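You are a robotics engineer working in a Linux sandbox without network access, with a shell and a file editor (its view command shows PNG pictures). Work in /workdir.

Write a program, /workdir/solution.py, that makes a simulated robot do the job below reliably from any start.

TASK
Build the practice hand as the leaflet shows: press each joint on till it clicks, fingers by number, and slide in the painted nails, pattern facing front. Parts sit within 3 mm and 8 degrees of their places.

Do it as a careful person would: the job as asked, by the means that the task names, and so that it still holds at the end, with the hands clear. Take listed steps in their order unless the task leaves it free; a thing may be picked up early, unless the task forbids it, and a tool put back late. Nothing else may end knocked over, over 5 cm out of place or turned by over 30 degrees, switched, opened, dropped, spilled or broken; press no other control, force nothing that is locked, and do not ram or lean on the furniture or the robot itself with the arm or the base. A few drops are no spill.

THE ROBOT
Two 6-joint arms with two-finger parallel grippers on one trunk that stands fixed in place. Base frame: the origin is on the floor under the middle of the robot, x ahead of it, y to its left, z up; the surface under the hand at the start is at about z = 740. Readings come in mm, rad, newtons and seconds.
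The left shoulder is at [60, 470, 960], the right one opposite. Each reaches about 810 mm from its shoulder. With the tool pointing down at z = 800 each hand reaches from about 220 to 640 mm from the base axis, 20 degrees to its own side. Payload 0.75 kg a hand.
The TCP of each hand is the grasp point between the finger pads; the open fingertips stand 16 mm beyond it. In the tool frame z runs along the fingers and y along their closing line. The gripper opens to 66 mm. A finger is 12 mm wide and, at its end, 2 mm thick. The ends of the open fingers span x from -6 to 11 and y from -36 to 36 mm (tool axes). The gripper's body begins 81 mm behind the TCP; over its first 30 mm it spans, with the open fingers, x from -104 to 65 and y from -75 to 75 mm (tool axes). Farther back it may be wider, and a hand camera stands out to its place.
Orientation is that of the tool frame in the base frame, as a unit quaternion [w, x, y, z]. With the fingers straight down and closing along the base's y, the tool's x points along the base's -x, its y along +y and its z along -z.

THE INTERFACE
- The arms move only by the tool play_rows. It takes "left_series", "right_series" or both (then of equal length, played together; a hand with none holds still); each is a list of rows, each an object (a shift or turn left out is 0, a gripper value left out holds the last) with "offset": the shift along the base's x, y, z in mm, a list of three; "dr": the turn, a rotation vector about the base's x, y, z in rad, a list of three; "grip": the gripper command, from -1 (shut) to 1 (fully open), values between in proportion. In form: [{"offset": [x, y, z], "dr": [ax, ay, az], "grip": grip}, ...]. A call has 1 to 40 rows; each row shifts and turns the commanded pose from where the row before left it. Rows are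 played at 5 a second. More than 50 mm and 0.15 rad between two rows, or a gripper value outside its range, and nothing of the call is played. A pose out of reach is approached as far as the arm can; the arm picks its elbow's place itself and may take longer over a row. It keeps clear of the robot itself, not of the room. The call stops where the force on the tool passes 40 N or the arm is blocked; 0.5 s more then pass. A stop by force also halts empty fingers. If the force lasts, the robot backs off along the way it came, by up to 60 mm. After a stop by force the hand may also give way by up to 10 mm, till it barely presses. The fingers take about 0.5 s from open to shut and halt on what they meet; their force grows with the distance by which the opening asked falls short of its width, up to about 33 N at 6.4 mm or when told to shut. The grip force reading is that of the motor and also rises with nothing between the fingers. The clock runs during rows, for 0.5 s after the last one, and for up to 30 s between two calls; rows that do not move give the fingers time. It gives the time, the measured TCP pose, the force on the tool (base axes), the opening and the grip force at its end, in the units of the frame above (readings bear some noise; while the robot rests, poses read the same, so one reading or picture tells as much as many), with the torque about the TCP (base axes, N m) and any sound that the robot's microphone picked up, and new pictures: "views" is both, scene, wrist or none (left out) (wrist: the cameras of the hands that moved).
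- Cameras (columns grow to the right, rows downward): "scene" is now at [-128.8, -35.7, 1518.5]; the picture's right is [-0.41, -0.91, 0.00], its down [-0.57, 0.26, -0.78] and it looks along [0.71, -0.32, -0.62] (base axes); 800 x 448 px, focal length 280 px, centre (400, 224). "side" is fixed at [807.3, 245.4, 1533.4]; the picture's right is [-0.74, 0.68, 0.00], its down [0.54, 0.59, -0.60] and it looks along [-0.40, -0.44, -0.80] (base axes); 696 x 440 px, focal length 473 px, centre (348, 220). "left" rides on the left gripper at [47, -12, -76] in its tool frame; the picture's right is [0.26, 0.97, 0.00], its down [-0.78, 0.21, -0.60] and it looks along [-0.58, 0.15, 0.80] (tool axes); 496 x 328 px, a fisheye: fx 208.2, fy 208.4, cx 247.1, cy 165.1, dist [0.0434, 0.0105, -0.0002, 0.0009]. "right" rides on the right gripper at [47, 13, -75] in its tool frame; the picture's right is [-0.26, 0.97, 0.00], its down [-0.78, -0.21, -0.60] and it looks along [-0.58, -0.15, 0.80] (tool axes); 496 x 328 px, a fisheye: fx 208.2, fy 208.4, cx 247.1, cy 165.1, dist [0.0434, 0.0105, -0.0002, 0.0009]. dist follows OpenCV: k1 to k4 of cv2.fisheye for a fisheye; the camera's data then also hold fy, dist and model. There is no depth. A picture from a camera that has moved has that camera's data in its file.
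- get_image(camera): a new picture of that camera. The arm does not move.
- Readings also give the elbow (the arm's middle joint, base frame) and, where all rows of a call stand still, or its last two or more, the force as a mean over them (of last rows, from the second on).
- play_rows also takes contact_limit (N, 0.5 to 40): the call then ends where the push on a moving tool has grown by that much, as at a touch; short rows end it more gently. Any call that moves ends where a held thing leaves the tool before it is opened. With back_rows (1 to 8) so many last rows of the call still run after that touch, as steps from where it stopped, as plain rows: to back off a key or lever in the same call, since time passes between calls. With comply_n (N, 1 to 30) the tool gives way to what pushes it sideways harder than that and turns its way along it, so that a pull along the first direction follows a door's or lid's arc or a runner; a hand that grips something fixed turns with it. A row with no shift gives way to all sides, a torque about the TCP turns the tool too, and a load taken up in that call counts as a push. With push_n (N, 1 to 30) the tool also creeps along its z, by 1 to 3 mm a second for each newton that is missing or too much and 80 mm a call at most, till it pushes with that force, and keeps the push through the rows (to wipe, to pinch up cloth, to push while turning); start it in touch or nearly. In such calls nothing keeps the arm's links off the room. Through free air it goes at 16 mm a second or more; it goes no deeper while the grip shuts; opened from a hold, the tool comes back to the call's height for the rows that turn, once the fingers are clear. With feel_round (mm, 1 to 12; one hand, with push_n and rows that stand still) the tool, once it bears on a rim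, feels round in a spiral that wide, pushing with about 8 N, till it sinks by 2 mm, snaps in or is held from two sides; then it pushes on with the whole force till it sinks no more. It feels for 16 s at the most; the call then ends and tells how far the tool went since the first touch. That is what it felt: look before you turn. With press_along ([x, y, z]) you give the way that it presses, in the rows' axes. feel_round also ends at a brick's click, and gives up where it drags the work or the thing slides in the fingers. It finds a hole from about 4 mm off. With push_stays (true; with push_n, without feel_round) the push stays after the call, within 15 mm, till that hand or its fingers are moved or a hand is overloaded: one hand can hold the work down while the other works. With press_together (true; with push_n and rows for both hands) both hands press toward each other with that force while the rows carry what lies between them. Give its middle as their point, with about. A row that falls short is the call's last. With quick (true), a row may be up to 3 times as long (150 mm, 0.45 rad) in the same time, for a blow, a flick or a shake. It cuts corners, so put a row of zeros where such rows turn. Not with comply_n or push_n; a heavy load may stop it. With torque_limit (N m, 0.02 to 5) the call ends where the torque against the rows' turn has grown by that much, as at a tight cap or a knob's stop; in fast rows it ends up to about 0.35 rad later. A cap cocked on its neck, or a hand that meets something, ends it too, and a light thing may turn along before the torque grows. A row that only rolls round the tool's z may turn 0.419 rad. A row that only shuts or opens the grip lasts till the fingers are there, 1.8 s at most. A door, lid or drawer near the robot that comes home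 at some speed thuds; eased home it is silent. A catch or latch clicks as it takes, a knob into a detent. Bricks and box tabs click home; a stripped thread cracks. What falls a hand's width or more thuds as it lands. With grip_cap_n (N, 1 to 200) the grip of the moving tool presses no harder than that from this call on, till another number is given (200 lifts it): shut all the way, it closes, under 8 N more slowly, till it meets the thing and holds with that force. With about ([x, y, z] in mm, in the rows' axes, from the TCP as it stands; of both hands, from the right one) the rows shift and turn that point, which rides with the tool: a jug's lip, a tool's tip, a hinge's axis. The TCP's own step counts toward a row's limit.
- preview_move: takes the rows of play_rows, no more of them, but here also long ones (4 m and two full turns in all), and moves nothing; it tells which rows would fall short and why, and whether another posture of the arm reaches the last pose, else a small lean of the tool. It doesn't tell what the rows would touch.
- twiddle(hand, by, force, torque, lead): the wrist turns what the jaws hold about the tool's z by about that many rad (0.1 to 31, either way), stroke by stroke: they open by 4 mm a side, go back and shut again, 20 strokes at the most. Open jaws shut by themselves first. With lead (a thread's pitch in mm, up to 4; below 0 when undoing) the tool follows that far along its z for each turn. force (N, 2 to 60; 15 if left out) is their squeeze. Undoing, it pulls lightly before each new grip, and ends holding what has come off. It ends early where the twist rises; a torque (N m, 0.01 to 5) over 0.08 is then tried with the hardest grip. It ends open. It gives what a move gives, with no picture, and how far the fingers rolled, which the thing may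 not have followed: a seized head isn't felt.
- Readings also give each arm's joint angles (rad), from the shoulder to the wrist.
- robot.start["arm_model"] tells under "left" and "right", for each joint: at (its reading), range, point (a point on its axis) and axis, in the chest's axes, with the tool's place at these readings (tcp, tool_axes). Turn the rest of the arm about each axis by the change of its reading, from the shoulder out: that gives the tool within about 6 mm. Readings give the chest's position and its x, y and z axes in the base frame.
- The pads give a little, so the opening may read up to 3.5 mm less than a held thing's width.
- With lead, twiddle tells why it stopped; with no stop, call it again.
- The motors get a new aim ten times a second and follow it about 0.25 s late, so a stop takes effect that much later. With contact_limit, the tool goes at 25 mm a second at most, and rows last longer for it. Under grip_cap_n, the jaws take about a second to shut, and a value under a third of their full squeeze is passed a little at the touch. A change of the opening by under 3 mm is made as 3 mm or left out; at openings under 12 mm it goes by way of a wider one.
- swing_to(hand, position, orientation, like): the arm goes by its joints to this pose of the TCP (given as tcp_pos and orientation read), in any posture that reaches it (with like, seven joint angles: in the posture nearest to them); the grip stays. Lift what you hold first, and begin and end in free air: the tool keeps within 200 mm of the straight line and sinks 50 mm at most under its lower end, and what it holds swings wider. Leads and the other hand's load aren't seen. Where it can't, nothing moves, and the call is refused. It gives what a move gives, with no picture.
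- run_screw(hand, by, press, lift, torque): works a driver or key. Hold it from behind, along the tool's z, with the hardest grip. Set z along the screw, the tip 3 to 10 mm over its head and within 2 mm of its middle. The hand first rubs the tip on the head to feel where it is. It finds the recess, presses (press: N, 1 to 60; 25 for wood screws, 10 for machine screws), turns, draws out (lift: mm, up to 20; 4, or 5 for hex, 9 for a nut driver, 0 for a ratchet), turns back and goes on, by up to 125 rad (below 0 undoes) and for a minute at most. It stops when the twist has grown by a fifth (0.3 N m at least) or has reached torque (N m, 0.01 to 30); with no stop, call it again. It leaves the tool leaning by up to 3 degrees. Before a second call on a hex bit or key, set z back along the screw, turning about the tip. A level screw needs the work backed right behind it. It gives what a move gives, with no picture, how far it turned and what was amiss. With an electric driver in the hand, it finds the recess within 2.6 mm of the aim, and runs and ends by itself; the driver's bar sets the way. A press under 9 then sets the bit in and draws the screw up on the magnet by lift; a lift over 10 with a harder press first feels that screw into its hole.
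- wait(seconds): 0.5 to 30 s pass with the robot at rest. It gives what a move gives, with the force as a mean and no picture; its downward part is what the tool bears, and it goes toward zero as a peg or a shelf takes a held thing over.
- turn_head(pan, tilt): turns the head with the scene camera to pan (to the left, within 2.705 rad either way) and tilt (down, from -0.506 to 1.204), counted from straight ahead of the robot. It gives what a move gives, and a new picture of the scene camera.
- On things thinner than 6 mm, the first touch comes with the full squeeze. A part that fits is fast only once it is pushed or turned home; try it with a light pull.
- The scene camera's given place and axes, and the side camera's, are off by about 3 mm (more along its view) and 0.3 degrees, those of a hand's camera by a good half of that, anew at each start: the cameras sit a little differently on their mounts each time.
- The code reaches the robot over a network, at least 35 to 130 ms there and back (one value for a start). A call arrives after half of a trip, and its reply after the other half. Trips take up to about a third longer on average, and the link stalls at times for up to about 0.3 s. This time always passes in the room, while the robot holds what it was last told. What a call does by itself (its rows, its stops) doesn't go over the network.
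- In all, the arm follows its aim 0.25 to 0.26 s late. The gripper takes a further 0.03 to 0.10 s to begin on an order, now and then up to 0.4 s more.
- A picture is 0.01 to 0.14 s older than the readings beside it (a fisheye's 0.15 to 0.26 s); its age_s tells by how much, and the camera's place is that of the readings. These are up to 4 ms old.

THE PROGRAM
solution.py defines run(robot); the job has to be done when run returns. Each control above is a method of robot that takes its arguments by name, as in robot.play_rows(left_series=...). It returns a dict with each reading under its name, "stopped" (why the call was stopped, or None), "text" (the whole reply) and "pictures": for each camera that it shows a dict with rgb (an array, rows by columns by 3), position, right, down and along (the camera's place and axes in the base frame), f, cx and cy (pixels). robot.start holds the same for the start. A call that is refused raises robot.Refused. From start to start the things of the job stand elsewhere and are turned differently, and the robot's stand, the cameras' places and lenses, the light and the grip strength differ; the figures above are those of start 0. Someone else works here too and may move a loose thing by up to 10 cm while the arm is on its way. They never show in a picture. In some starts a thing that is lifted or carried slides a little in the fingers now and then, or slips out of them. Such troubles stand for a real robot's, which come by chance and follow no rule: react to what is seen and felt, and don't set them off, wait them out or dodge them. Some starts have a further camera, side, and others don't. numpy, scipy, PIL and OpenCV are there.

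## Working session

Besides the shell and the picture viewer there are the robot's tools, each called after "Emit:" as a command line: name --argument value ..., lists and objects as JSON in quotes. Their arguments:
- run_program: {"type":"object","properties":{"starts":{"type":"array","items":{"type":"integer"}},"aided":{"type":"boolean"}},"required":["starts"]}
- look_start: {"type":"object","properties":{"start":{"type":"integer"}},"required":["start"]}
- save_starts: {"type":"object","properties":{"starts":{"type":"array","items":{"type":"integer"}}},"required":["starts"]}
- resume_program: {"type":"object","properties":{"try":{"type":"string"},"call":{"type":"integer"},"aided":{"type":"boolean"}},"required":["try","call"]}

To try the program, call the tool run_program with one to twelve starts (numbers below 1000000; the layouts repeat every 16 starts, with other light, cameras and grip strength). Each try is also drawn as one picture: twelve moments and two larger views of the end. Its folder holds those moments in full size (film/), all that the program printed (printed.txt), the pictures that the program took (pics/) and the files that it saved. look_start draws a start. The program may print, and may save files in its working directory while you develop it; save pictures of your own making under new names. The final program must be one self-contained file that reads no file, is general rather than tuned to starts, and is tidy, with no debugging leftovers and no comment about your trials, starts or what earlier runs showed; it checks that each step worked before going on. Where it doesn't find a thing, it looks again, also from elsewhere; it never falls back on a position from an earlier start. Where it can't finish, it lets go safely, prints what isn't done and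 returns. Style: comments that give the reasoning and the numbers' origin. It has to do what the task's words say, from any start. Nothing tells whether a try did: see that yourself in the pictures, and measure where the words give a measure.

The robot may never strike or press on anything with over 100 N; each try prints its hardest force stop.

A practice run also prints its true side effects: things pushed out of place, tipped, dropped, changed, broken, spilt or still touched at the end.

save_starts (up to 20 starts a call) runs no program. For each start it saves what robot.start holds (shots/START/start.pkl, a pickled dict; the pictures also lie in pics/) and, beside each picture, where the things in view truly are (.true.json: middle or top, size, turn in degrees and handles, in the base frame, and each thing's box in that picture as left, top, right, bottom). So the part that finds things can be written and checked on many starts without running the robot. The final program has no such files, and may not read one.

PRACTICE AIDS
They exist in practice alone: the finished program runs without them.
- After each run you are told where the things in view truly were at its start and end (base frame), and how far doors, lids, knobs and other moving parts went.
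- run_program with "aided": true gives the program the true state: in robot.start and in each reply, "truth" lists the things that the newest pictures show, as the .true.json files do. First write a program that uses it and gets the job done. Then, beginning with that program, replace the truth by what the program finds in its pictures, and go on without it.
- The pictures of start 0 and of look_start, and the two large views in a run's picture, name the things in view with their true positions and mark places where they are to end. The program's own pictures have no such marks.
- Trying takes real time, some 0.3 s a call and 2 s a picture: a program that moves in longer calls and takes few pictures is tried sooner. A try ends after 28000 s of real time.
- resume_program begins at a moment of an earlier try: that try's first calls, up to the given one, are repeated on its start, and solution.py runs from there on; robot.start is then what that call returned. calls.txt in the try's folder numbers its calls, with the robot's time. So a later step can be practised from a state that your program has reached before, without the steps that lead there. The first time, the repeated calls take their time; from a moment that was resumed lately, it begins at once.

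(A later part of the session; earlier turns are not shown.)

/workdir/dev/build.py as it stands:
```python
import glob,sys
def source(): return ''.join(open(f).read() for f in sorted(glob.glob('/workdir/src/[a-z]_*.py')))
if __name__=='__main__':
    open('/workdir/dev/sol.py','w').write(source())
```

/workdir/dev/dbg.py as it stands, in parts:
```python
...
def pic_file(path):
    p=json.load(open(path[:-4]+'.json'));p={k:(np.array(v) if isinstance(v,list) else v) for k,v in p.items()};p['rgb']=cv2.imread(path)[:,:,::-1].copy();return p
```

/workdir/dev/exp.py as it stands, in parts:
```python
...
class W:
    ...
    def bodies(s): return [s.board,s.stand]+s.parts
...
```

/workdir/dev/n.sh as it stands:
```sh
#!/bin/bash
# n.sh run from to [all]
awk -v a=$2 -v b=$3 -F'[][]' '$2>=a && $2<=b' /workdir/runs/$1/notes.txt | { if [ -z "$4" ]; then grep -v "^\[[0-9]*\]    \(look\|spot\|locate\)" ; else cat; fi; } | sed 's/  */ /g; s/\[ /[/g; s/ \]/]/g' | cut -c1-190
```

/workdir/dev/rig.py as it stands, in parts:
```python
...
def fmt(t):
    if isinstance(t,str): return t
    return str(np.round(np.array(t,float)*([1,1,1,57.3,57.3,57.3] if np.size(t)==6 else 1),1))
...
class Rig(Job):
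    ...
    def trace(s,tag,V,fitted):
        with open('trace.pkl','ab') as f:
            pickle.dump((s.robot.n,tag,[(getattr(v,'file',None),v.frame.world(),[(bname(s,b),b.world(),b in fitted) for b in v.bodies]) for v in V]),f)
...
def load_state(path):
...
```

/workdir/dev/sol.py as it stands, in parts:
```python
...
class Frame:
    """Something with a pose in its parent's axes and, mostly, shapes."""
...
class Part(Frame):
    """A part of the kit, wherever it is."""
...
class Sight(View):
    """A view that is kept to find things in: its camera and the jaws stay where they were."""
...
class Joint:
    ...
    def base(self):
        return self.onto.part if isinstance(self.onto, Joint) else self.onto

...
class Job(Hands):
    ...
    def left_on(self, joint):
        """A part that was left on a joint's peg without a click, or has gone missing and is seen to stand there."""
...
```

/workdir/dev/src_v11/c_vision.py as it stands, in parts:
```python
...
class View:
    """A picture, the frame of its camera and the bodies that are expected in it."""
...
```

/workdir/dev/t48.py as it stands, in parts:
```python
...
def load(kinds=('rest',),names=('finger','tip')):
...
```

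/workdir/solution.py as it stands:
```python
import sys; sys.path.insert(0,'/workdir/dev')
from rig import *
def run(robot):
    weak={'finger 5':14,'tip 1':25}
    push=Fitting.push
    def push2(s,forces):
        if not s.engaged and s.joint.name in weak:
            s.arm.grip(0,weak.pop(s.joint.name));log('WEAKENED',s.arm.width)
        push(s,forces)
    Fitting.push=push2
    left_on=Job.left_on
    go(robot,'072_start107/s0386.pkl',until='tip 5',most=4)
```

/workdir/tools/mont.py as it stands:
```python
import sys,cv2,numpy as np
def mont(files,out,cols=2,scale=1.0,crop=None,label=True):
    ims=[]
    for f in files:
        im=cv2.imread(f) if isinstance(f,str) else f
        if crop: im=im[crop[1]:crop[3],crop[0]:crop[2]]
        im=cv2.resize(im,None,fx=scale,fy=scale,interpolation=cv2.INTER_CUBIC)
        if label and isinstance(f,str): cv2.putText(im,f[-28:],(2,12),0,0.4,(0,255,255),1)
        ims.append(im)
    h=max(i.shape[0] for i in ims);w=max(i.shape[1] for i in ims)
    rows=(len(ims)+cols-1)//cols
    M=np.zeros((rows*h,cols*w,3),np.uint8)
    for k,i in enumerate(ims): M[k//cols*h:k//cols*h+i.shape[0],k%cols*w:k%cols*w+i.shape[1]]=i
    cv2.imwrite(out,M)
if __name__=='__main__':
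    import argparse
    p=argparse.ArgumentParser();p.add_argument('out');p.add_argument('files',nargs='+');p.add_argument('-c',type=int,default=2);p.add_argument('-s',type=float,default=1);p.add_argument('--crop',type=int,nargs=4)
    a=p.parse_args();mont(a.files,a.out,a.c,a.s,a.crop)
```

Emit:
resume_program --try "072_start107" --call 386 --aided true

```text
start 107: the program ran to its end; ended at 1116 s after 163 calls; force stops 1, the hardest at 40 N; side effects: none; picture: runs/073_start107/film.png
truly, at the start (base frame, mm): wrist cuff middle [479.0, 76.0, 759.0], turned -52.0 degrees; painted nail middle [605.0, -238.0, 769.0], turned -90.0 degrees; painted nail middle [605.0, -318.0, 769.0], turned -90.0 degrees; painted nail middle [605.0, -198.0, 769.0], turned -90.0 degrees; painted nail middle [605.0, -158.0, 769.0], turned -90.0 degrees; painted nail middle [605.0, -278.0, 769.0], turned -90.0 degrees; practice palm middle [588.0, 138.0, 795.0], turned -90.0 degrees; practice thumb middle [429.0, -290.0, 749.0], turned 178.0 degrees; practice fingertip middle [558.0, -173.0, 757.0], turned -139.0 degrees; practice finger middle [473.0, -143.0, 756.0], turned -116.0 degrees; practice fingertip middle [562.0, -257.0, 757.0], turned 33.0 degrees; practice finger middle [475.0, -318.0, 779.0], turned -90.0 degrees; practice fingertip middle [565.0, 48.0, 757.0], turned -12.0 degrees; practice finger middle [475.0, -198.0, 776.0], turned -90.0 degrees; practice fingertip middle [600.0, -378.0, 749.0], turned 92.0 degrees; practice finger middle [475.0, -238.0, 770.0], turned -90.0 degrees
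truly, at the end (base frame, mm): wrist cuff middle [541.0, -48.0, 777.0], turned -88.0 degrees; painted nail middle [603.0, -199.0, 769.0], turned -90.0 degrees; painted nail middle [603.0, -159.0, 769.0], turned -90.0 degrees; practice palm middle [541.0, -32.0, 835.0], turned -89.0 degrees; practice thumb middle [539.0, 25.0, 859.0], turned -88.0 degrees; practice fingertip middle [541.0, 26.0, 887.0], turned -87.0 degrees; practice finger middle [540.0, -9.0, 900.0], turned -89.0 degrees; practice fingertip middle [560.0, -258.0, 757.0], turned 33.0 degrees; practice finger middle [541.0, -35.0, 904.0], turned -89.0 degrees; practice fingertip middle [564.0, 47.0, 757.0], turned -13.0 degrees; practice finger middle [541.0, -60.0, 902.0], turned -89.0 degrees; practice fingertip middle [600.0, -378.0, 749.0], turned 92.0 degrees; practice finger middle [542.0, -86.0, 895.0], turned -90.0 degrees; practice fingertip middle [712.0, -267.0, 749.0], turned 118.0 degrees; practice stand middle [541.0, -47.0, 778.0], turned -87.0 degrees; practice work board middle [541.0, -49.0, 753.0], turned -90.0 degrees
Trouble: the tip has slid through the jaws
stopped early
calls 549 real 529 s cpu 15
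```

```bash
cd /workdir; dev/n.sh 073_start107 409 430 all | cut -c1-200; echo ...; dev/n.sh 073_start107 478 560 all | cut -c1-220
```

```text
[409] locate finger 5 81/91 [-0.2 0.1 -0.1 -0.1 0. -0.5]
[409] look r board 96/111 stand 50/51 palm 184/212 finger2 23/38 finger3 48/56 finger1 38/41 finger4 50/57 finger5 82/91 [-0.3 0.2 0.2 -0.1 0. 0.] stand [-0.3 -2.2 -0.4]
[409] check [0. 0.6 0.9 -0. -0.4 -0.3]
[410] to 11.6 [-0.2 -0.5 11.2] [2.7 1.1 1.1] owed 0.0
[411] to 9.2 [0.3 -0.3 8.6] [-0.2 0. 1.5] owed 0.0
[412] to 6.6 [0.2 0.3 6.9] [1.1 0.3 1.4] owed 0.2
[413] to 0.0 [-0.5 0.6 1.8] [1.7 0.1 4.7] owed 1.8
[414] to -0.2 [-0.8 0.7 1.7] [-0.2 -2.1 7.6] owed 3.7
[415] to -0.3 [-0.8 0.8 1.7] [3.8 1.5 8.5] owed 5.7
[416] to -0.3 [-0.8 0.8 1.6] [2.9 1. 8.5] owed 7.6
[417] to -0.4 [-0.7 0.8 1.6] [3.7 2.2 9.8] owed 9.6
[418] WEAKENED 17.0
[419] bear 6.0 [-0. -0.1 1.7] [-2.7 0.2 6.7] [-0.8 0. 0.]
[420] bear 12.0 [-0.2 0.3 1.5] [2.8 -0.3 14.9] [-0.7 -0. 0.2]
[421] bear 18.0 [-0.5 -0. 1.2] [3.2 1.9 18.7] [-0.8 -0.1 0.1]
[422] TEXT ['heard: snap'] None
[422] bear 24.0 [0.1 -0.3 -2.5] [5.4 1.5 25.] [-0.9 -0.5 0.3]
[423] on finger 5 [-0.1 -0.3 -2.3 -0.5 0.6 -0.5] click
[426] look l board 46/63 stand 15/15 palm 127/156 finger2 25/38 finger3 48/56 finger1 39/41 finger4 48/52 finger5 29/35 [0.1 0.4 0.1 0. -0.1 -0.] stand [-0.4 -2.2 0.]
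[426] ===== tip 1 t=859
[426] tip [564. -171.4 756.9] right 6.8 az101 t20H [4.2 10.9 14.5] makeshift
[429] look r board 233/240 stand 32/38 [2.7 0.1 0.2 -0.1 0.3 0.3] stand [0.5 -1.9 0.]
[429] locate tip 45/45 [-0.5 0. -0.3 -0.2 0.3 -3.4] [44, -25, -16, 0, -33, 11, 21, 41, 38, 34, 12, -40]
...
[481] to 34.6 [-0.3 1. 35.4] [5.1 -3. 0.4] owed 0.8
[482] to 32.4 [-0.1 -0.9 31.1] [2.9 -0.1 0.8] owed 0.0
[483] to 28.1 [-0.2 0.7 30.3] [0.2 0.8 1.7] owed 2.1
[484] to 27.3 [0.6 0.1 27.8] [4. -1.8 0.1] owed 2.7
[485] to 24.8 [0.5 -0.2 25.5] [4.2 -1.4 0.2] owed 3.4
[486] to 22.5 [-0.2 -0.5 22.] [0.7 -0.5 0.9] owed 2.9
[487] to 19.0 [-0.5 -0.5 18.1] [1.1 -0.1 0.8] owed 2.0
[488] to 15.1 [0.3 0.2 14.8] [-7.6 3.8 0.] owed 1.7
[489] look r board 40/58 stand 20/21 palm 129/150 finger2 32/48 finger3 39/45 finger1 38/42 finger4 34/37 finger5 37/41 [-0.6 0.2 -0. 0.1 -0.2 0.] stand [-0.1 -2.8 0.1]
[490] locate tip 52/56 [-0.1 0. -0.1 0.1 0.4 0.4]
[490] look l board 153/174 stand 55/59 palm 152/183 finger2 41/57 finger3 46/54 finger1 88/95 finger4 32/37 finger5 36/41 tip 52/57 [-0.5 0.1 -0.3 0. -0.2 0.1] stand [-0.2 -2.2 0.1]
[490] check [-0.6 -0.2 -0.1 -1.2 0.9 0.]
[491] to 12.6 [1. -0.7 12.5] [6.9 -3.7 -0.7] owed 0.0
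[492] to 10.5 [-1.8 0.3 9.2] [2.4 -1.7 1.] owed 0.0
[493] to 7.2 [-0.4 0.6 8.1] [3.8 0.4 2.4] owed 1.0
[494] to 6.1 [-0.1 0.7 7.3] [4.2 0.7 4.2] owed 2.1
[495] to 0.3 [0.2 1. 6.8] [1. 3.9 9.5] owed 6.5
[496] to 0.0 [0.8 1.1 6.3] [1.2 3.7 11.6] owed 12.8
[497] WEAKENED 16.6
[498] bear 6.0 [0.6 0.7 6.1] [-6.3 4.6 6.7] [-0.9 1.3 -0.5]
[499] bear 12.0 [0.8 0.9 6.1] [-0.9 4.8 12.2] [-0.7 0.8 -0.3]
[500] bear 18.0 [0.8 0.9 4.8] [-3.8 6. 15.8] [-0.5 0.6 -0.4]
[501] bear 24.0 [1.3 0.9 4.] [2.3 2.8 21.7] [-0.1 0.3 -0.6]
[502] bear 29.0 [1.7 0.8 3.2] [-3.4 5.4 24.8] [-0.1 0.2 -0.8]
[503] bear 33.0 [1.8 0.9 2.3] [-3. 4.8 29.5] [-0.1 0.2 -0.8]
[504] bear 37.0 [2.1 0.6 -1.] [-1.7 4.5 30.1] [0.2 0. -1.3]
[505] bear 41.0 [-2.7 0.9 -11.] [-3.1 8. 31.1] [-0.5 -0.7 -1.2]
[508] TROUBLE the tip has slid through the jaws
[510] ===== tip 1 t=1036
[513] look r board 99/125 stand 6/6 palm 90/101 finger2 39/56 tip 8/43 finger3 49/63 finger1 25/25 finger4 50/59 finger5 39/43 [-0.1 0.3 -0.8 -0. -0.4 0.3] stand [-0.8 -1.6 0.7]
[516] look l board 70/90 stand 8/8 palm 89/111 finger2 41/57 tip 7/43 finger3 54/63 finger1 27/28 finger4 46/51 finger5 43/47 [-0.3 0.3 -0.1 -0.2 -0.3 0.2] stand [-1. -2. 0.7]
[516] left on? 80/84 [0.3 0.1 3.4 -2.2 4.2 -1.9]
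[516] left on? 76/81 [0.3 0.1 3.9 -1.5 4.1 -1.9]
[516] tip [546. 25.9 889.] left 1.3 az-91 t56 [-9.5 1.5 45.9]
[518] look l board 117/123 stand 12/12 palm 10/10 finger2 31/47 finger3 23/23 tip 31/31 [0. 0.2 -0.4 -0.1 -0.2 0.4] stand [-0.9 -1.7 0.9]
[522] reached [-0.4 0.4 1. -0.6 -1. -0.8] [-7.9 4.6 0.5]
[523] gripped 7.4 [-4.5 2.1 0.8]
[523] watch az29 t60 185.0
[525] to 0.0 [-0. 2. 3.3] [10. -5.1 -1.6] owed 3.3
[526] to 0.0 [-0. 1.8 3.4] [6.6 -2.5 -0.9] owed 6.7
[527] to 0.0 [-0. 1.9 3.3] [9.8 -4. 3.] owed 9.9
[528] bear 6.0 [0. 1.9 3.2] [-4.1 4.3 6.2] [-3.6 -1.4 2.4]
[529] bear 12.0 [0.6 2.1 3.1] [-4. 3. 11.1] [-3.2 -1.6 2.4]
[530] bear 18.0 [1.3 3.1 2.7] [4.8 0.5 17.3] [-3. -1.7 2.]
[531] bear 24.0 [-0.1 3.4 1.5] [-0.8 2.6 23.] [-2.8 -2.3 1.8]
[532] bear 29.0 [0.1 3.8 1.4] [2.1 2.7 27.4] [-2.6 -2.2 1.7]
[533] bear 33.0 [0. 3.6 1.4] [1.7 3.7 30.] [-2.4 -2.5 1.7]
[534] bear 37.0 [0.3 3.6 1.3] [2.1 4.5 34.] [-2. -2.7 1.5]
[535] bear 41.0 [-0.5 3.4 0.9] [4.2 3.5 38.7] [-2. -2.8 1.6]
[536] TEXT ['stopped in row 3 (left hand): the force on the tool passed its limit at 40 N (the readings are from after the stop); the commanded pose is now the measured one'] stopped in row 
[537] look r board 42/45 stand 18/19 palm 131/149 finger2 48/56 finger3 28/34 finger1 36/43 finger4 31/40 finger5 46/49 [-0.1 0.6 -0.2 -0.1 -0.3 0.2] stand [-1. -1.9 0.9]
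[538] locate tip 40/79 FAILED [-1.7 -0.4 0.2 1.5 3.8 -0.6]
[538] locate tip 49/81 [-2.2 -0.4 0.9 2.2 5.4 -1.] [27, -47, -79, -22, 21, -128, -119]
[538] look l board 142/156 stand 41/42 palm 139/161 finger2 57/81 finger3 28/34 finger1 62/74 finger4 33/40 finger5 47/50 tip 54/82 [0.4 0.4 1. 0.1 0.2 0.] stand [-1.3 -1.7 0.8]
[538] again [-2.8 -0.3 -3.3 -6.1 -2.1 3.1]
[540] to 0.0 [-1.6 1.9 3.1] [9.3 -5.4 -0.6] owed 3.1
[541] to 0.0 [-1.6 2. 3.1] [8.6 -3.9 2.2] owed 6.2
[542] to 0.0 [-1.4 2.1 3.1] [5.9 -1.4 3.4] owed 9.4
[543] bear 12.0 [-1.9 1.8 3.] [0.1 1.5 10.9] [0.5 0.2 -0.8]
[544] TEXT ['heard: snap'] None
[544] bear 24.0 [-2. 2. 2.1] [4. 1.5 22.7] [0.8 -0.4 -0.8]
[545] seat [-1.9 1.8 2.2] [-0.4 1.6 14.5]
[546] on tip 1 [-1.9 1.5 2.2 0. -0.1 0.2] click
[549] look r board 42/45 stand 18/19 palm 135/153 finger2 47/56 finger3 28/36 finger1 35/35 finger4 35/40 finger5 47/50 tip 26/47 [-0.2 0.1 -0.3 0. -0.1 -0.] stand [-1.8 -1.8 1.8]
[549] ===== tip 5 t=1116
```

```bash
cd /workdir; grep -n "def face" -A28 src/*.py | cut -c1-160; grep -n "def sight" -A14 src/*.py | cut -c1-160; grep -n "class Sight" -A40 src/*.py | cut -c1-160; cat dev/dbg.py | head -80
```

```text
src/i_scout.py:116:    def face(self):
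src/i_scout.py-117-        """Sights of the hand on the stand from the front, one by each camera."""
src/i_scout.py-118-        point = apply(self.stand.world(), (-15, 0, 170))
src/i_scout.py-119-        return list(filter(None, [self.sight_of(arm, point, -35, 45, 0, 190) for arm in self.arms]))
src/i_scout.py-120-
src/i_scout.py-121-    def examine(self, nail):
src/i_scout.py-122-        """Tells which way round a fallen nail lies.
src/i_scout.py-123-
src/i_scout.py-124-        Its pattern shows through, so only the curve of its ends tells its front; that takes close, slanting looks.
src/i_scout.py-125-        """
src/i_scout.py-126-        arm = min(self.arms, key=lambda arm: norm(nail.middle() - shoulder(arm.hand)))
src/i_scout.py-127-        sights = [self.sight_of(arm, nail.middle(), azimuth, 28, 0, 140) for azimuth in (-70, -20, 30, 80)]
src/i_scout.py-128-        sights, guess, fits = [sight for sight in sights if sight], nail.pose, []
src/i_scout.py-129-        for sight in sights:
src/i_scout.py-130-            sight.bodies = sight.fixtures + self.parts
src/i_scout.py-131-        for some in [np.eye(4)] + nail.lookalikes():
src/i_scout.py-132-            fit = fit_guess(sights, nail, guess @ some, leeway(guess @ some, 3, 8, 2))
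src/i_scout.py-133-            if fit.share() > FOUND:
src/i_scout.py-134-                fits.append((np.minimum(np.square(fit.misses), 1).mean(), nail.pose))
src/i_scout.py-135-        note('examine', len(sights), *['%.2f' % fit[0] ** .5 for fit in fits])    # DEV
src/i_scout.py-136-        nail.pose = min(fits, key=lambda pair: pair[0])[1] if fits else guess
src/i_scout.py-137-        nail.settle()
src/i_scout.py-138-
src/i_scout.py-139-    def find_missing(self, sights):
src/i_scout.py-140-        """Large parts first, as they may hide the others."""
src/i_scout.py-141-        for sight in sights:
src/i_scout.py-142-            self.check_loose(sight)
src/i_scout.py-143-        for names in [('cuff',), ('palm',), ('finger', 'tip')] + [('nail %d' % n,) for n in COLOUR]:
src/i_scout.py-144-            wanted = [part for part in self.missing if part.name.startswith(names)]
src/h_bench.py:85:    def sight(self, view, tints):
src/h_bench.py-86-        return Sight(view, [self.board, self.stand], [jaw for arm in self.arms for jaw in arm.jaws], tints)
src/h_bench.py-87-
src/h_bench.py-88-    def stand_may_slide(self, mm):
src/h_bench.py-89-        """The stand is round, so pictures tell little of its turn till the palm is on."""
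src/h_bench.py-90-        return sliding(mm, mm if self.assembly()[1:] else mm / 15)
src/h_bench.py-91-
src/h_bench.py-92-    def fit_tool(self, arm, view, stand_within):
src/h_bench.py-93-        """The search is wide till the calibration has six postures to go by."""
src/h_bench.py-94-        known = len(arm.sightings)
src/h_bench.py-95-        if known:
src/h_bench.py-96-            free = {arm.tool: spread(6, 2) if known < 6 else spread(1.5, 0.5),
src/h_bench.py-97-                    self.stand: self.stand_may_slide(stand_within)}
src/h_bench.py-98-            return Fit([view], self.landmarks(), free, *(((8, 5, 3, 2), 16) if known < 6 else ((6, 4, 3, 2), 0)))
src/h_bench.py-99-        # Before its first picture the wrist may be some 4 degrees off, more than one fit can find.
--
src/i_scout.py:88:    def sight_of(self, arm, point, azimuth, tilt, roll=0, distance=230):
src/i_scout.py-89-        """Looks at a point from about the given side, counted from the shoulder's; None if the hand can't."""
src/i_scout.py-90-        side, ahead = SIDE[arm.hand], np.degrees(np.arctan2(*(point - shoulder(arm.hand))[1::-1]))
src/i_scout.py-91-        aside, steeper, farther = grid(np.arange(-30, 31, 15), np.arange(-20, 41, 5), (0, -30, 40))
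src/i_scout.py-92-        tools = aimed(arm, point, distance + farther, ahead + side * azimuth + aside, tilt + steeper, side * roll)
src/i_scout.py-93-        costs = np.abs(aside) / 15 + np.abs(steeper) / 7 + np.abs(farther) / 25
src/i_scout.py-94-        clear = self.relief().gaps(tools, np.vstack(hand_points(OPEN, True)), [13])[0] > 15
src/i_scout.py-95-        costs[~clear | (spare(arm.joints_for(tools)) < 0.1)] = np.inf
src/i_scout.py-96-        for k in np.argsort(costs)[:min(3, np.isfinite(costs).sum())]:
src/i_scout.py-97-            try:
src/i_scout.py-98-                self.travel(arm, tools[k])
src/i_scout.py-99-            except NoWay:
src/i_scout.py-100-                continue
src/i_scout.py-101-            return self.sight(self.look(arm, 2), arm.tints)
src/i_scout.py-102-
src/g_finding.py:31:class Sight(View):
src/g_finding.py-32-    """A view that is kept to find things in: its camera and the jaws stay where they were."""
src/g_finding.py-33-    STRIDE = 2    # px between the rays that tell what is hidden
src/g_finding.py-34-
src/g_finding.py-35-    def __init__(self, view, fixtures, jaws, tints):
src/g_finding.py-36-        vars(self).update(vars(view))
src/g_finding.py-37-        self.frame = Frame(view.frame.world())
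src/g_finding.py-38-        self.fixtures = self.bodies = fixtures + [Frame(jaw.world(), None, jaw.shapes) for jaw in jaws]
src/g_finding.py-39-        self.size = self.image[::self.STRIDE, ::self.STRIDE].shape[:2]
src/g_finding.py-40-        pixels = self.STRIDE * np.stack(grid(*map(np.arange, self.size))[::-1], 1).astype(float)
src/g_finding.py-41-        self.beams = self.rays(pixels)
src/g_finding.py-42-        self.depth, paint, _ = self.cast(self.beams)
src/g_finding.py-43-        self.depth[~self.inside(pixels) | self.grown(paint == INK['robot'], 3)] = 0
src/g_finding.py-44-        # The board's own colour tells the tint of light and camera; tints holds that of its first pictures.
src/g_finding.py-45-        self.hue = hue_of(cv2.GaussianBlur(self.image, (0, 0), 0.8))
src/g_finding.py-46-        on_board = self.hue[::self.STRIDE, ::self.STRIDE].reshape(-1, 2)[(paint == INK['board']) & (self.depth > 0)]
src/g_finding.py-47-        if len(tints) < 5 and len(on_board) > 300:
src/g_finding.py-48-            tints.append(np.median(on_board, axis=0) - HUES['board'])
src/g_finding.py-49-        self.tint = np.median(tints, axis=0) if tints else self.tint
src/g_finding.py-50-        self.hue -= self.tint
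src/g_finding.py-51-
src/g_finding.py-52-    def grown(self, mask, by):
src/g_finding.py-53-        return cv2.dilate(np.uint8(mask).reshape(self.size), np.ones((2 * by + 1,) * 2)).ravel() > 0
src/g_finding.py-54-
src/g_finding.py-55-    def covered(self, bodies):
src/g_finding.py-56-        return self.grown(self.cast(self.beams, bodies)[2] >= 0, 1)
src/g_finding.py-57-
src/g_finding.py-58-    def sample(self, points):
src/g_finding.py-59-        """For points in space: the hue seen there, the ray's number and a weight, which is 0 where hidden."""
src/g_finding.py-60-        local = apply(inv(self.frame.world()), points)
src/g_finding.py-61-        distance = norm(local, axis=1)
src/g_finding.py-62-        column, row = np.clip(np.round(self.project(local)), 0, np.array(self.image.shape[1::-1]) - 1).astype(int).T
src/g_finding.py-63-        beam = row // self.STRIDE * self.size[1] + column // self.STRIDE
src/g_finding.py-64-        weight = (self.depth[beam] > distance - 3) * (local[:, Z] > 0) * np.minimum(self.focal[0] / distance, 1)
src/g_finding.py-65-        return self.hue[row, column], beam.astype(np.int32), weight.astype(np.float32)
src/g_finding.py-66-
src/g_finding.py-67-
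src/g_finding.py-68-def ground(board, places):
src/g_finding.py-69-    """The height of board or table at some places."""
src/g_finding.py-70-    local = apply(inv(board.world()), np.c_[places, np.zeros(len(places))])
src/g_finding.py-71-    return TABLE + BOARD_THICKNESS * (np.abs(local[:, :2]) < (300, 105)).all(1)
import sys,pickle,time,json,os,glob
sys.path.insert(0,'/workdir/dev');sys.path.insert(0,'/workdir/tools')
from sol import *
import sol
from mont import mont
np.set_printoptions(precision=2,suppress=True,linewidth=220)
class Spy:
    def __init__(s,robot): s._r=robot;s.start=robot.start;s.Refused=robot.Refused;s.n=0;s.log=[];s.truth=None;s.t=0
    def __getattr__(s,k):
        if k.startswith('__'): raise AttributeError(k)
        def f(**kw):
            t=time.time();r=getattr(s._r,k)(**kw);s.n+=1;s.t+=time.time()-t
            ex=[l for l in r['text'].split('\n') if l and not l.startswith(('left_','right_','time_s','chest','head','left joints','right joints','truth','stops so far'))]
            ex=[l[:110] for l in ex if not l.startswith('pictures')]
            if ex or r.get('stopped'): print(f'   [{s.n}] TEXT',ex)
            if r.get('truth'): s.truth=r['truth']
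            s.log.append((s.n,k,kw,{a:b for a,b in r.items() if a!='pictures'}));return r
        return f
def draw(view,bodies,scale=2,box=None,gap=3.):
    im=cv2.resize((255*(view.image[:,:,::-1]/255)**.8).astype(np.uint8),None,fx=scale,fy=scale,interpolation=cv2.INTER_CUBIC)
    S=view.outline(bodies,gap) if bodies else None
    if S:
        off,w=view.find_edges(S,2)
        for u,o,ww in zip(S['pixel'],off,w):
            col=(0,255,0) if abs(o)<.6 and ww>0 else (0,0,255) if ww>0 else (255,100,0)
            cv2.circle(im,tuple(np.round(((u+.5)*scale-.5)*4).astype(int)),3 if scale<4 else 5,col,-1,cv2.LINE_AA,2)
    if box is not None:
        p=int(200*scale);im=np.pad(im,((p,p),(p,p),(0,0)));b=[int(x*scale)+p for x in box];im=im[b[1]:b[3],b[0]:b[2]]
    return np.ascontiguousarray(im[::-1,::-1]) if view.fisheye is not None else im
def truth_of(start):
    th={}
    for f in glob.glob(f'/workdir/shots/{start%16}/pics/*.true.json'):
        for t in json.load(open(f))['things']: th[(t['name'],tuple(t['centre']))]=t
    return list(th.values())
def pic_file(path):
    p=json.load(open(path[:-4]+'.json'));p={k:(np.array(v) if isinstance(v,list) else v) for k,v in p.items()};p['rgb']=cv2.imread(path)[:,:,::-1].copy();return p
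```

```bash
cd /workdir; grep -n "def view" -A8 src/h_bench.py; grep -n "class View" -A22 src/c_vision.py | cut -c1-150; cat > dev/t146.py <<'EOF'
from rig import *
import sys
os.chdir('/workdir/dev')
def traces(run):
    out=[]
    with open(f'/workdir/runs/{run}/trace.pkl','rb') as f:
        while True:
            try: out.append(pickle.load(f))
            except EOFError: return out
sol.note=lambda *a: print('    ',*[fmt(t) for t in a])
def sight(job,run,file,cam):
    p=pic_file(f'/workdir/runs/{run}/{file}');arm=[a for a in job.arms if a.hand in file][0]
    v=View(p,Frame(cam),job.bodies() if hasattr(job,'bodies') else [])
    return job.sight(v,arm.tints)
if __name__=='__main__':
    run='073_start107';job=load_state(run+'/s0549.pkl')
    print(sorted(os.listdir(f'/workdir/runs/{run}/pics'))[-12:])
    for n,tag,V in traces(run):
        if n in(513,516): print(n,tag,[v[0] for v in V])
EOF
cd dev; python t146.py
```

```text
81:    def view(self, arm):
82-        bodies = [self.board, self.stand] + self.parts + arm.jaws + self.other(arm).jaws
83-        return View(arm.picture(), arm.camera, bodies, arm.tints)
84-
85-    def sight(self, view, tints):
86-        return Sight(view, [self.board, self.stand], [jaw for arm in self.arms for jaw in arm.jaws], tints)
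87-
88-    def stand_may_slide(self, mm):
89-        """The stand is round, so pictures tell little of its turn till the palm is on."""
59:class View:
60-    """A picture, the frame of its camera and the bodies that are expected in it."""
61-
62-    def __init__(self, picture, frame, bodies, tints=()):
63-        self.image = picture['rgb'].astype(np.float32)
64-        self.tint = np.median(tints, axis=0) if len(tints) else np.zeros(2)
65-        self.frame, self.bodies = frame, list(bodies)
66-        self.focal = np.array([picture['f'], picture.get('fy', picture['f'])])
67-        self.centre = np.array([picture['cx'], picture['cy']])
68-        self.fisheye = picture.get('dist')
69-
70-    def bend(self, angle):
71-        """The factor of OpenCV's fisheye model."""
72-        return np.polyval(np.r_[self.fisheye[::-1], 1], angle ** 2)
73-
74-    def project(self, points):
75-        """Pixels of points that are given in the camera's axes."""
76-        if self.fisheye is None:
77-            return self.centre + self.focal * points[:, :2] / np.maximum(points[:, 2:], 1)
78-        aside = np.hypot(points[:, X], points[:, Y]) + 1e-9
79-        angle = np.arctan2(aside, points[:, Z])
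80-        return self.centre + self.focal * points[:, :2] * (angle * self.bend(angle) / aside)[:, None]
81-
['566_right.json', '566_right.png', '570_left.json', '570_left.png', '572_left.json', '572_left.png', '591_right.json', '591_right.png', '592_left.json', '592_left.png', '604_right.json', '604_right.png']
513 look ['pics/513_right.png']
516 look ['pics/516_left.png']
```

```bash
cd /workdir/dev; cat > t147.py <<'EOF'
from t146 import *
def sight(job,path,cam):
    p=pic_file(path);arm=[a for a in job.arms if a.hand in path][0]
    return Sight(View(p,Frame(cam),[],arm.tints),[job.board,job.stand],[],arm.tints)
def test(job,S,joints):
    job.face=lambda:S
    for j in joints:
        p=Part(j.kind,j.number if j.kind=='finger' else 0);job.missing.append(p)
        print(j.name);r=Job.left_on(job,j)
        if r: print('FALSE POSITIVE');job.parts.remove(r)
        else: job.missing.remove(p)
run='073_start107';job=load_state(run+'/s0549.pkl');T={n:V for n,tag,V in traces(run) if tag=='look'}
S=[sight(job,f'/workdir/runs/{run}/pics/{f}.png',T[n][0][1]) for f,n in(('566_right',513),('570_left',516))]
test(job,S,[j for j in job.joints if j.kind=='tip' and not j.part])
run='072_start107';T=[(n,V) for n,tag,V in traces(run) if tag=='look']
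for f in sorted(glob.glob(f'/workdir/runs/{run}/s0*.pkl'))[1:7]:
    job=load_state(run+'/'+f[-9:]);n,V=[t for t in T if t[0]<=job.call][-1]
    print('--',f[-9:],V[0][0])
    S=[sight(job,f'/workdir/runs/{run}/'+V[0][0],V[0][1])]
    test(job,S,[j for j in job.joints if j.snaps and not j.part and j.base() and (j.kind!='tip')][:3])
EOF
python t147.py
```

```text
tip 5
     left on? 2/86 [ 0.1 -0.   0.9  0.   0.   0.1]
     left on? 27/102 [ 0.1  0.  10.4 -0.3  1.2 -0.5]
tip 2
     left on? 32/93 [ 0.   0.1  6.3 -0.5  0.6 -1.4]
     left on? 33/91 [ 0.   0.   6.6 -0.   0.6 -1.4]
tip 4
     left on? 22/93 [ 0.2 -0.1 -0.4  0.3  0.6 -0.1]
     left on? 12/99 [-0.1 -0.   4.4  0.1 -0.3 -0.3]
tip 3
     left on? 27/90 [ 0.2  0.   3.5 -0.2  1.5 -0.9]
     left on? 26/96 [ 0.1 -0.   3.8  0.2  1.6 -1. ]
-- s0090.pkl pics/090_left.pngTraceback (most recent call last):
  File "/workdir/dev/t147.py", line 19, in <module>
    S=[sight(job,f'/workdir/runs/{run}/'+V[0][0],V[0][1])]
       ~~~~~^^^^^^^^^^^^^^^^^^^^^^^^^^^^^^^^^^^^^^^^^^^^^
  File "/workdir/dev/t147.py", line 3, in sight
    p=pic_file(path);arm=[a for a in job.arms if a.hand in path][0]
  File "/workdir/dev/dbg.py", line 36, in pic_file
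    p=json.load(open(path[:-4]+'.json'));p={k:(np.array(v) if isinstance(v,list) else v) for k,v in p.items()};p['rgb']=cv2.imread(path)[:,:,::-1].copy();return p
                ~~~~^^^^^^^^^^^^^^^^^^^
FileNotFoundError: [Errno 2] No such file or directory: '/workdir/runs/072_start107/pics/090_left.json'
```

```bash
cd /workdir/dev; ls ../runs/072_start107/pics | grep png | tr '\n' ' ' | cut -c1-1500; echo; python - <<'EOF'
from t146 import *
print([ (n,V[0][0][5:-4]) for n,tag,V in traces('072_start107') if tag=='look' and len(V)==1][:110])
EOF
grep -n "^FOUND" ../src/*.py; cat ../dev/sheet.py | head -20
```

```text
000_left.png 000_right.png 000_scene.png 000_side.png 004_scene.png 006_right.png 009_right.png 011_right.png 014_right.png 017_right.png 020_right.png 022_right.png 025_right.png 028_right.png 032_left.png 034_left.png 037_left.png 040_left.png 042_left.png 046_left.png 049_left.png 053_right.png 056_right.png 060_left.png 064_right.png 072_right.png 075_right.png 079_left.png 080_right.png 088_left.png 089_right.png 102_left.png 104_right.png 114_left.png 117_left.png 125_left.png 127_left.png 137_right.png 145_right.png 147_right.png 150_left.png 151_right.png 154_left.png 155_right.png 161_left.png 162_right.png 182_left.png 186_right.png 196_right.png 198_right.png 207_left.png 214_left.png 217_left.png 224_left.png 227_left.png 229_left.png 231_left.png 239_left.png 242_left.png 245_right.png 246_left.png 248_right.png 249_left.png 255_right.png 256_left.png 276_right.png 279_right.png 287_right.png 289_right.png 296_right.png 304_right.png 306_right.png 309_left.png 310_right.png 312_left.png 313_right.png 325_left.png 326_right.png 344_left.png 347_right.png 354_right.png 357_right.png 360_left.png 361_right.png 367_left.png 368_right.png 387_left.png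 390_right.png 398_right.png 400_right.png 403_left.png 404_right.png 406_left.png 407_right.png 409_left.png 410_right.png 416_left.png 417_right.png 433_left.png 436_right.png 443_right.png 446_right.png 449_left.png 450_right.png 456_left.png 457_right.png 475_left.png 478_right.png 485_right.png 487_right.png 495_righ

[(5, '005_right'), (7, '007_right'), (9, '009_right'), (11, '011_right'), (13, '013_right'), (15, '015_right'), (17, '017_right'), (19, '019_right'), (21, '021_right'), (24, '024_left'), (26, '026_left'), (28, '028_left'), (30, '030_left'), (32, '032_left'), (34, '034_left'), (36, '036_left'), (39, '039_right'), (41, '041_right'), (44, '044_left'), (47, '047_right'), (54, '054_right'), (56, '056_right'), (59, '059_left'), (67, '067_left'), (80, '080_left'), (90, '090_left'), (93, '093_left'), (100, '100_left'), (102, '102_left'), (110, '110_right'), (117, '117_right'), (119, '119_right'), (122, '122_left'), (125, '125_left'), (132, '132_left'), (151, '151_left'), (154, '154_right'), (163, '163_right'), (165, '165_right'), (173, '173_left'), (180, '180_left'), (182, '182_left'), (189, '189_left'), (191, '191_left'), (193, '193_left'), (195, '195_left'), (203, '203_left'), (205, '205_left'), (208, '208_right'), (211, '211_right'), (218, '218_right'), (237, '237_right'), (240, '240_right'), (247, '247_right'), (249, '249_right'), (256, '256_right'), (263, '263_right'), (265, '265_right'), (268, '268_left'), (271, '271_left'), (283, '283_left'), (301, '301_left'), (304, '304_right'), (311, '311_right'), (313, '313_right'), (316, '316_left'), (323, '323_left'), (342, '342_left'), (345, '345_right'), (352, '352_right'), (354, '354_right'), (357, '357_left'), (360, '360_left'), (363, '363_left'), (370, '370_left'), (386, '386_left'), (389, '389_right'), (396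, '396_right'), (398, '398_right'), (401, '401_left'), (408, '408_left'), (426, '426_left'), (429, '429_right'), (436, '436_right'), (438, '438_right'), (445, '445_right'), (452, '452_right'), (454, '454_right'), (462, '462_left'), (469, '469_left'), (471, '471_left'), (474, '474_right'), (489, '489_right'), (509, '509_right')]
../src/g_finding.py:5:FOUND = 0.55    # a thing is where it is thought to be if this share of its outline lies on edges
import sys,glob,re,cv2,numpy as np
run=sys.argv[1];a,b=int(sys.argv[2]),int(sys.argv[3]);step=int(sys.argv[4]) if len(sys.argv)>4 else 1
F=sorted([(int(re.match(r'(\d+)_',f.split('/')[-1])[1]),f) for f in glob.glob('/workdir/runs/%s/pics/*.png'%run)])
F=[(n,f) for n,f in F if a<=n<=b][::step];cols=int(sys.argv[5]) if len(sys.argv)>5 else 8
w=1984//cols;h=w*328//496;T=[]
for n,f in F:
    im=cv2.resize(cv2.imread(f),(w,h),interpolation=cv2.INTER_AREA);cv2.putText(im,'%d%s'%(n,f.split('_')[-1][0]),(2,14),0,.5,(0,255,255),1);T.append(im)
T+=[T[0]*0]*(-len(T)%cols)
cv2.imwrite('/workdir/v/a.png',np.vstack([np.hstack(T[i:i+cols]) for i in range(0,len(T),cols)]));print(len(F))
```

```bash
cd /workdir/dev; python - <<'EOF'
import re
s=open('t147.py').read()
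s=s.replace("run='072_start107';T=","""run='072_start107'
C=[]
with open(f'/workdir/runs/{run}/calls.pkl','rb') as f:
    while True:
        try: C.append(pickle.load(f))
        except EOFError: break
N=[c[0] for c in C if c[2].get('views')=='wrist'];F=[f for f in sorted(glob.glob(f'/workdir/runs/{run}/pics/*.png')) if '/000_' not in f and ('left' in f or 'right' in f)]
print(len(N),len(F));M=dict(zip(N,F))
T=""").replace("f'/workdir/runs/{run}/'+V[0][0]","M[n]").replace("print('--',f[-9:],V[0][0])","print('--',f[-9:],V[0][0],M[n][-14:])")
open('t147.py','w').write(s)
EOF
python t147.py | tail -n +13
```

```text
116 116
-- s0090.pkl pics/090_left.png s/114_left.png
palm
     left on? 7/53 [ 0.   0.   2.8 -0.1  0.4 -0.5]
     left on? 11/54 [-0.   0.   5.  -0.1 -0.7 -0.4]
-- s0151.pkl pics/151_left.png s/182_left.png
finger 1
     left on? 0/41 [-0.   0.   1.5 -0.  -0.3 -0.1]
     left on? 0/47 [ 0.  -0.   6.1  0.   0.1  0. ]
finger 2
     left on? 3/54 [-0.  -0.   2.2  0.1  0.2  0. ]
     left on? 4/53 [ 0.  -0.   5.6  0.1  0.4  0.2]
finger 3
     left on? 0/55 [ 0.  -0.   1.5  0.   0.1  0. ]
     left on? 1/57 [ 0.  -0.   6.   0.1  0.2  0. ]
-- s0237.pkl pics/237_right.png /276_right.png
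finger 2
     left on? 0/51 [-0.   0.   1.5 -0.  -0.   0. ]
     left on? 0/53 [ 0.  0.  6. -0. -0.  0.]
finger 3
     left on? 3/57 [-0.  -0.   1.5  0.  -0.1  0. ]
     left on? 2/59 [-0.  -0.   6.   0.  -0.1  0. ]
finger 4
     left on? 1/55 [ 0.  -0.   2.1  0.1  0.1  0. ]
     left on? 3/57 [-0.  -0.   6.2  0.  -0.2 -0.1]
-- s0301.pkl pics/301_left.png s/344_left.png
finger 3
     left on? 2/15 [-0.   0.2  0.8 -1.6 -0.2  0.1]
     left on? 3/35 [-0.   0.3  7.9 -0.8 -0.1  0.1]
finger 4
     left on? 2/30 [-0.   0.1  1.9 -0.5 -0.  -0. ]
     left on? 1/31 [ 0.  -0.   6.4  0.3  0.  -0. ]
finger 5
     left on? 2/22 [-0.   0.1  1.6 -0.2 -0.   0.1]
     left on? 0/23 [ 0.  -0.   6.1  0.   0.  -0. ]
-- s0342.pkl pics/342_left.png s/387_left.png
finger 4
     left on? 1/10 [-0.   0.1  1.5 -1.  -0.1  0.2]
     left on? 0/14 [-0.   0.1  5.9 -0.6 -0.1  0. ]
finger 5
     left on? 4/23 [ 0.  -0.1  1.4  0.1  0.   0.3]
     left on? 1/26 [-0.   0.1  6.1 -0.4 -0.  -0.5]
-- s0386.pkl pics/386_left.png s/433_left.png
finger 5
     left on? 3/49 [ 0.  -0.   3.5  0.  -0.  -0. ]
     left on? 7/48 [ 0.1 -0.   7.5  0.3  1.4  0.2]
```

```bash
cd /workdir; python dev/final.py && cp solution.py dev/final_3.py && rm -rf dev/src_v12 && cp -r src dev/src_v12; wc solution.py; grep -n "DEV\|truth\|note(" solution.py | head; python -c "import ast;ast.parse(open('solution.py').read())"; head -30 solution.py
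```

```text
2800 lines; over 120: 0 max 120
  2799  19257 149601 solution.py
"""Builds the practice hand: cuff, palm, fingers by number, fingertips and nails, in the leaflet's order.

The arms truly stand some mm and degrees from their readings, while a peg draws a part in from only 2 mm. So
all is done by sight. The kit is modelled as convex solids, and their outlines are fitted to the pictures of
the hands' cameras; each fit also calibrates the arm that took the picture. One hand carries a part, the
other watches the joint from the side. A joint counts as made when its click is heard, a nail when it is
seen in its pocket. A part that lies, or can't be pressed on as it is held, is regrasped by way of the table.

Lengths are mm, forces N, and angles rad, except for short lists of degrees. The robot's figures come from its
description unless they are marked as measured; the kit's are measured on its parts. Costs only rank choices:
1 is about a grasp with 2 mm of room beside the jaws, and one more regrasp costs 2.5.
"""
import contextlib
import functools
import itertools

import cv2
import numpy as np
from scipy.linalg import block_diag
from scipy.optimize import linear_sum_assignment
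from scipy.spatial import KDTree
from scipy.spatial.transform import Rotation

# ---------------------------------------------------------------- poses
# A pose is a 4 x 4 matrix in mm; the helpers also take stacks of them.

X, Y, Z = 0, 1, 2
UP = np.array([0., 0., 1.])
rad = np.radians
norm = np.linalg.norm
```

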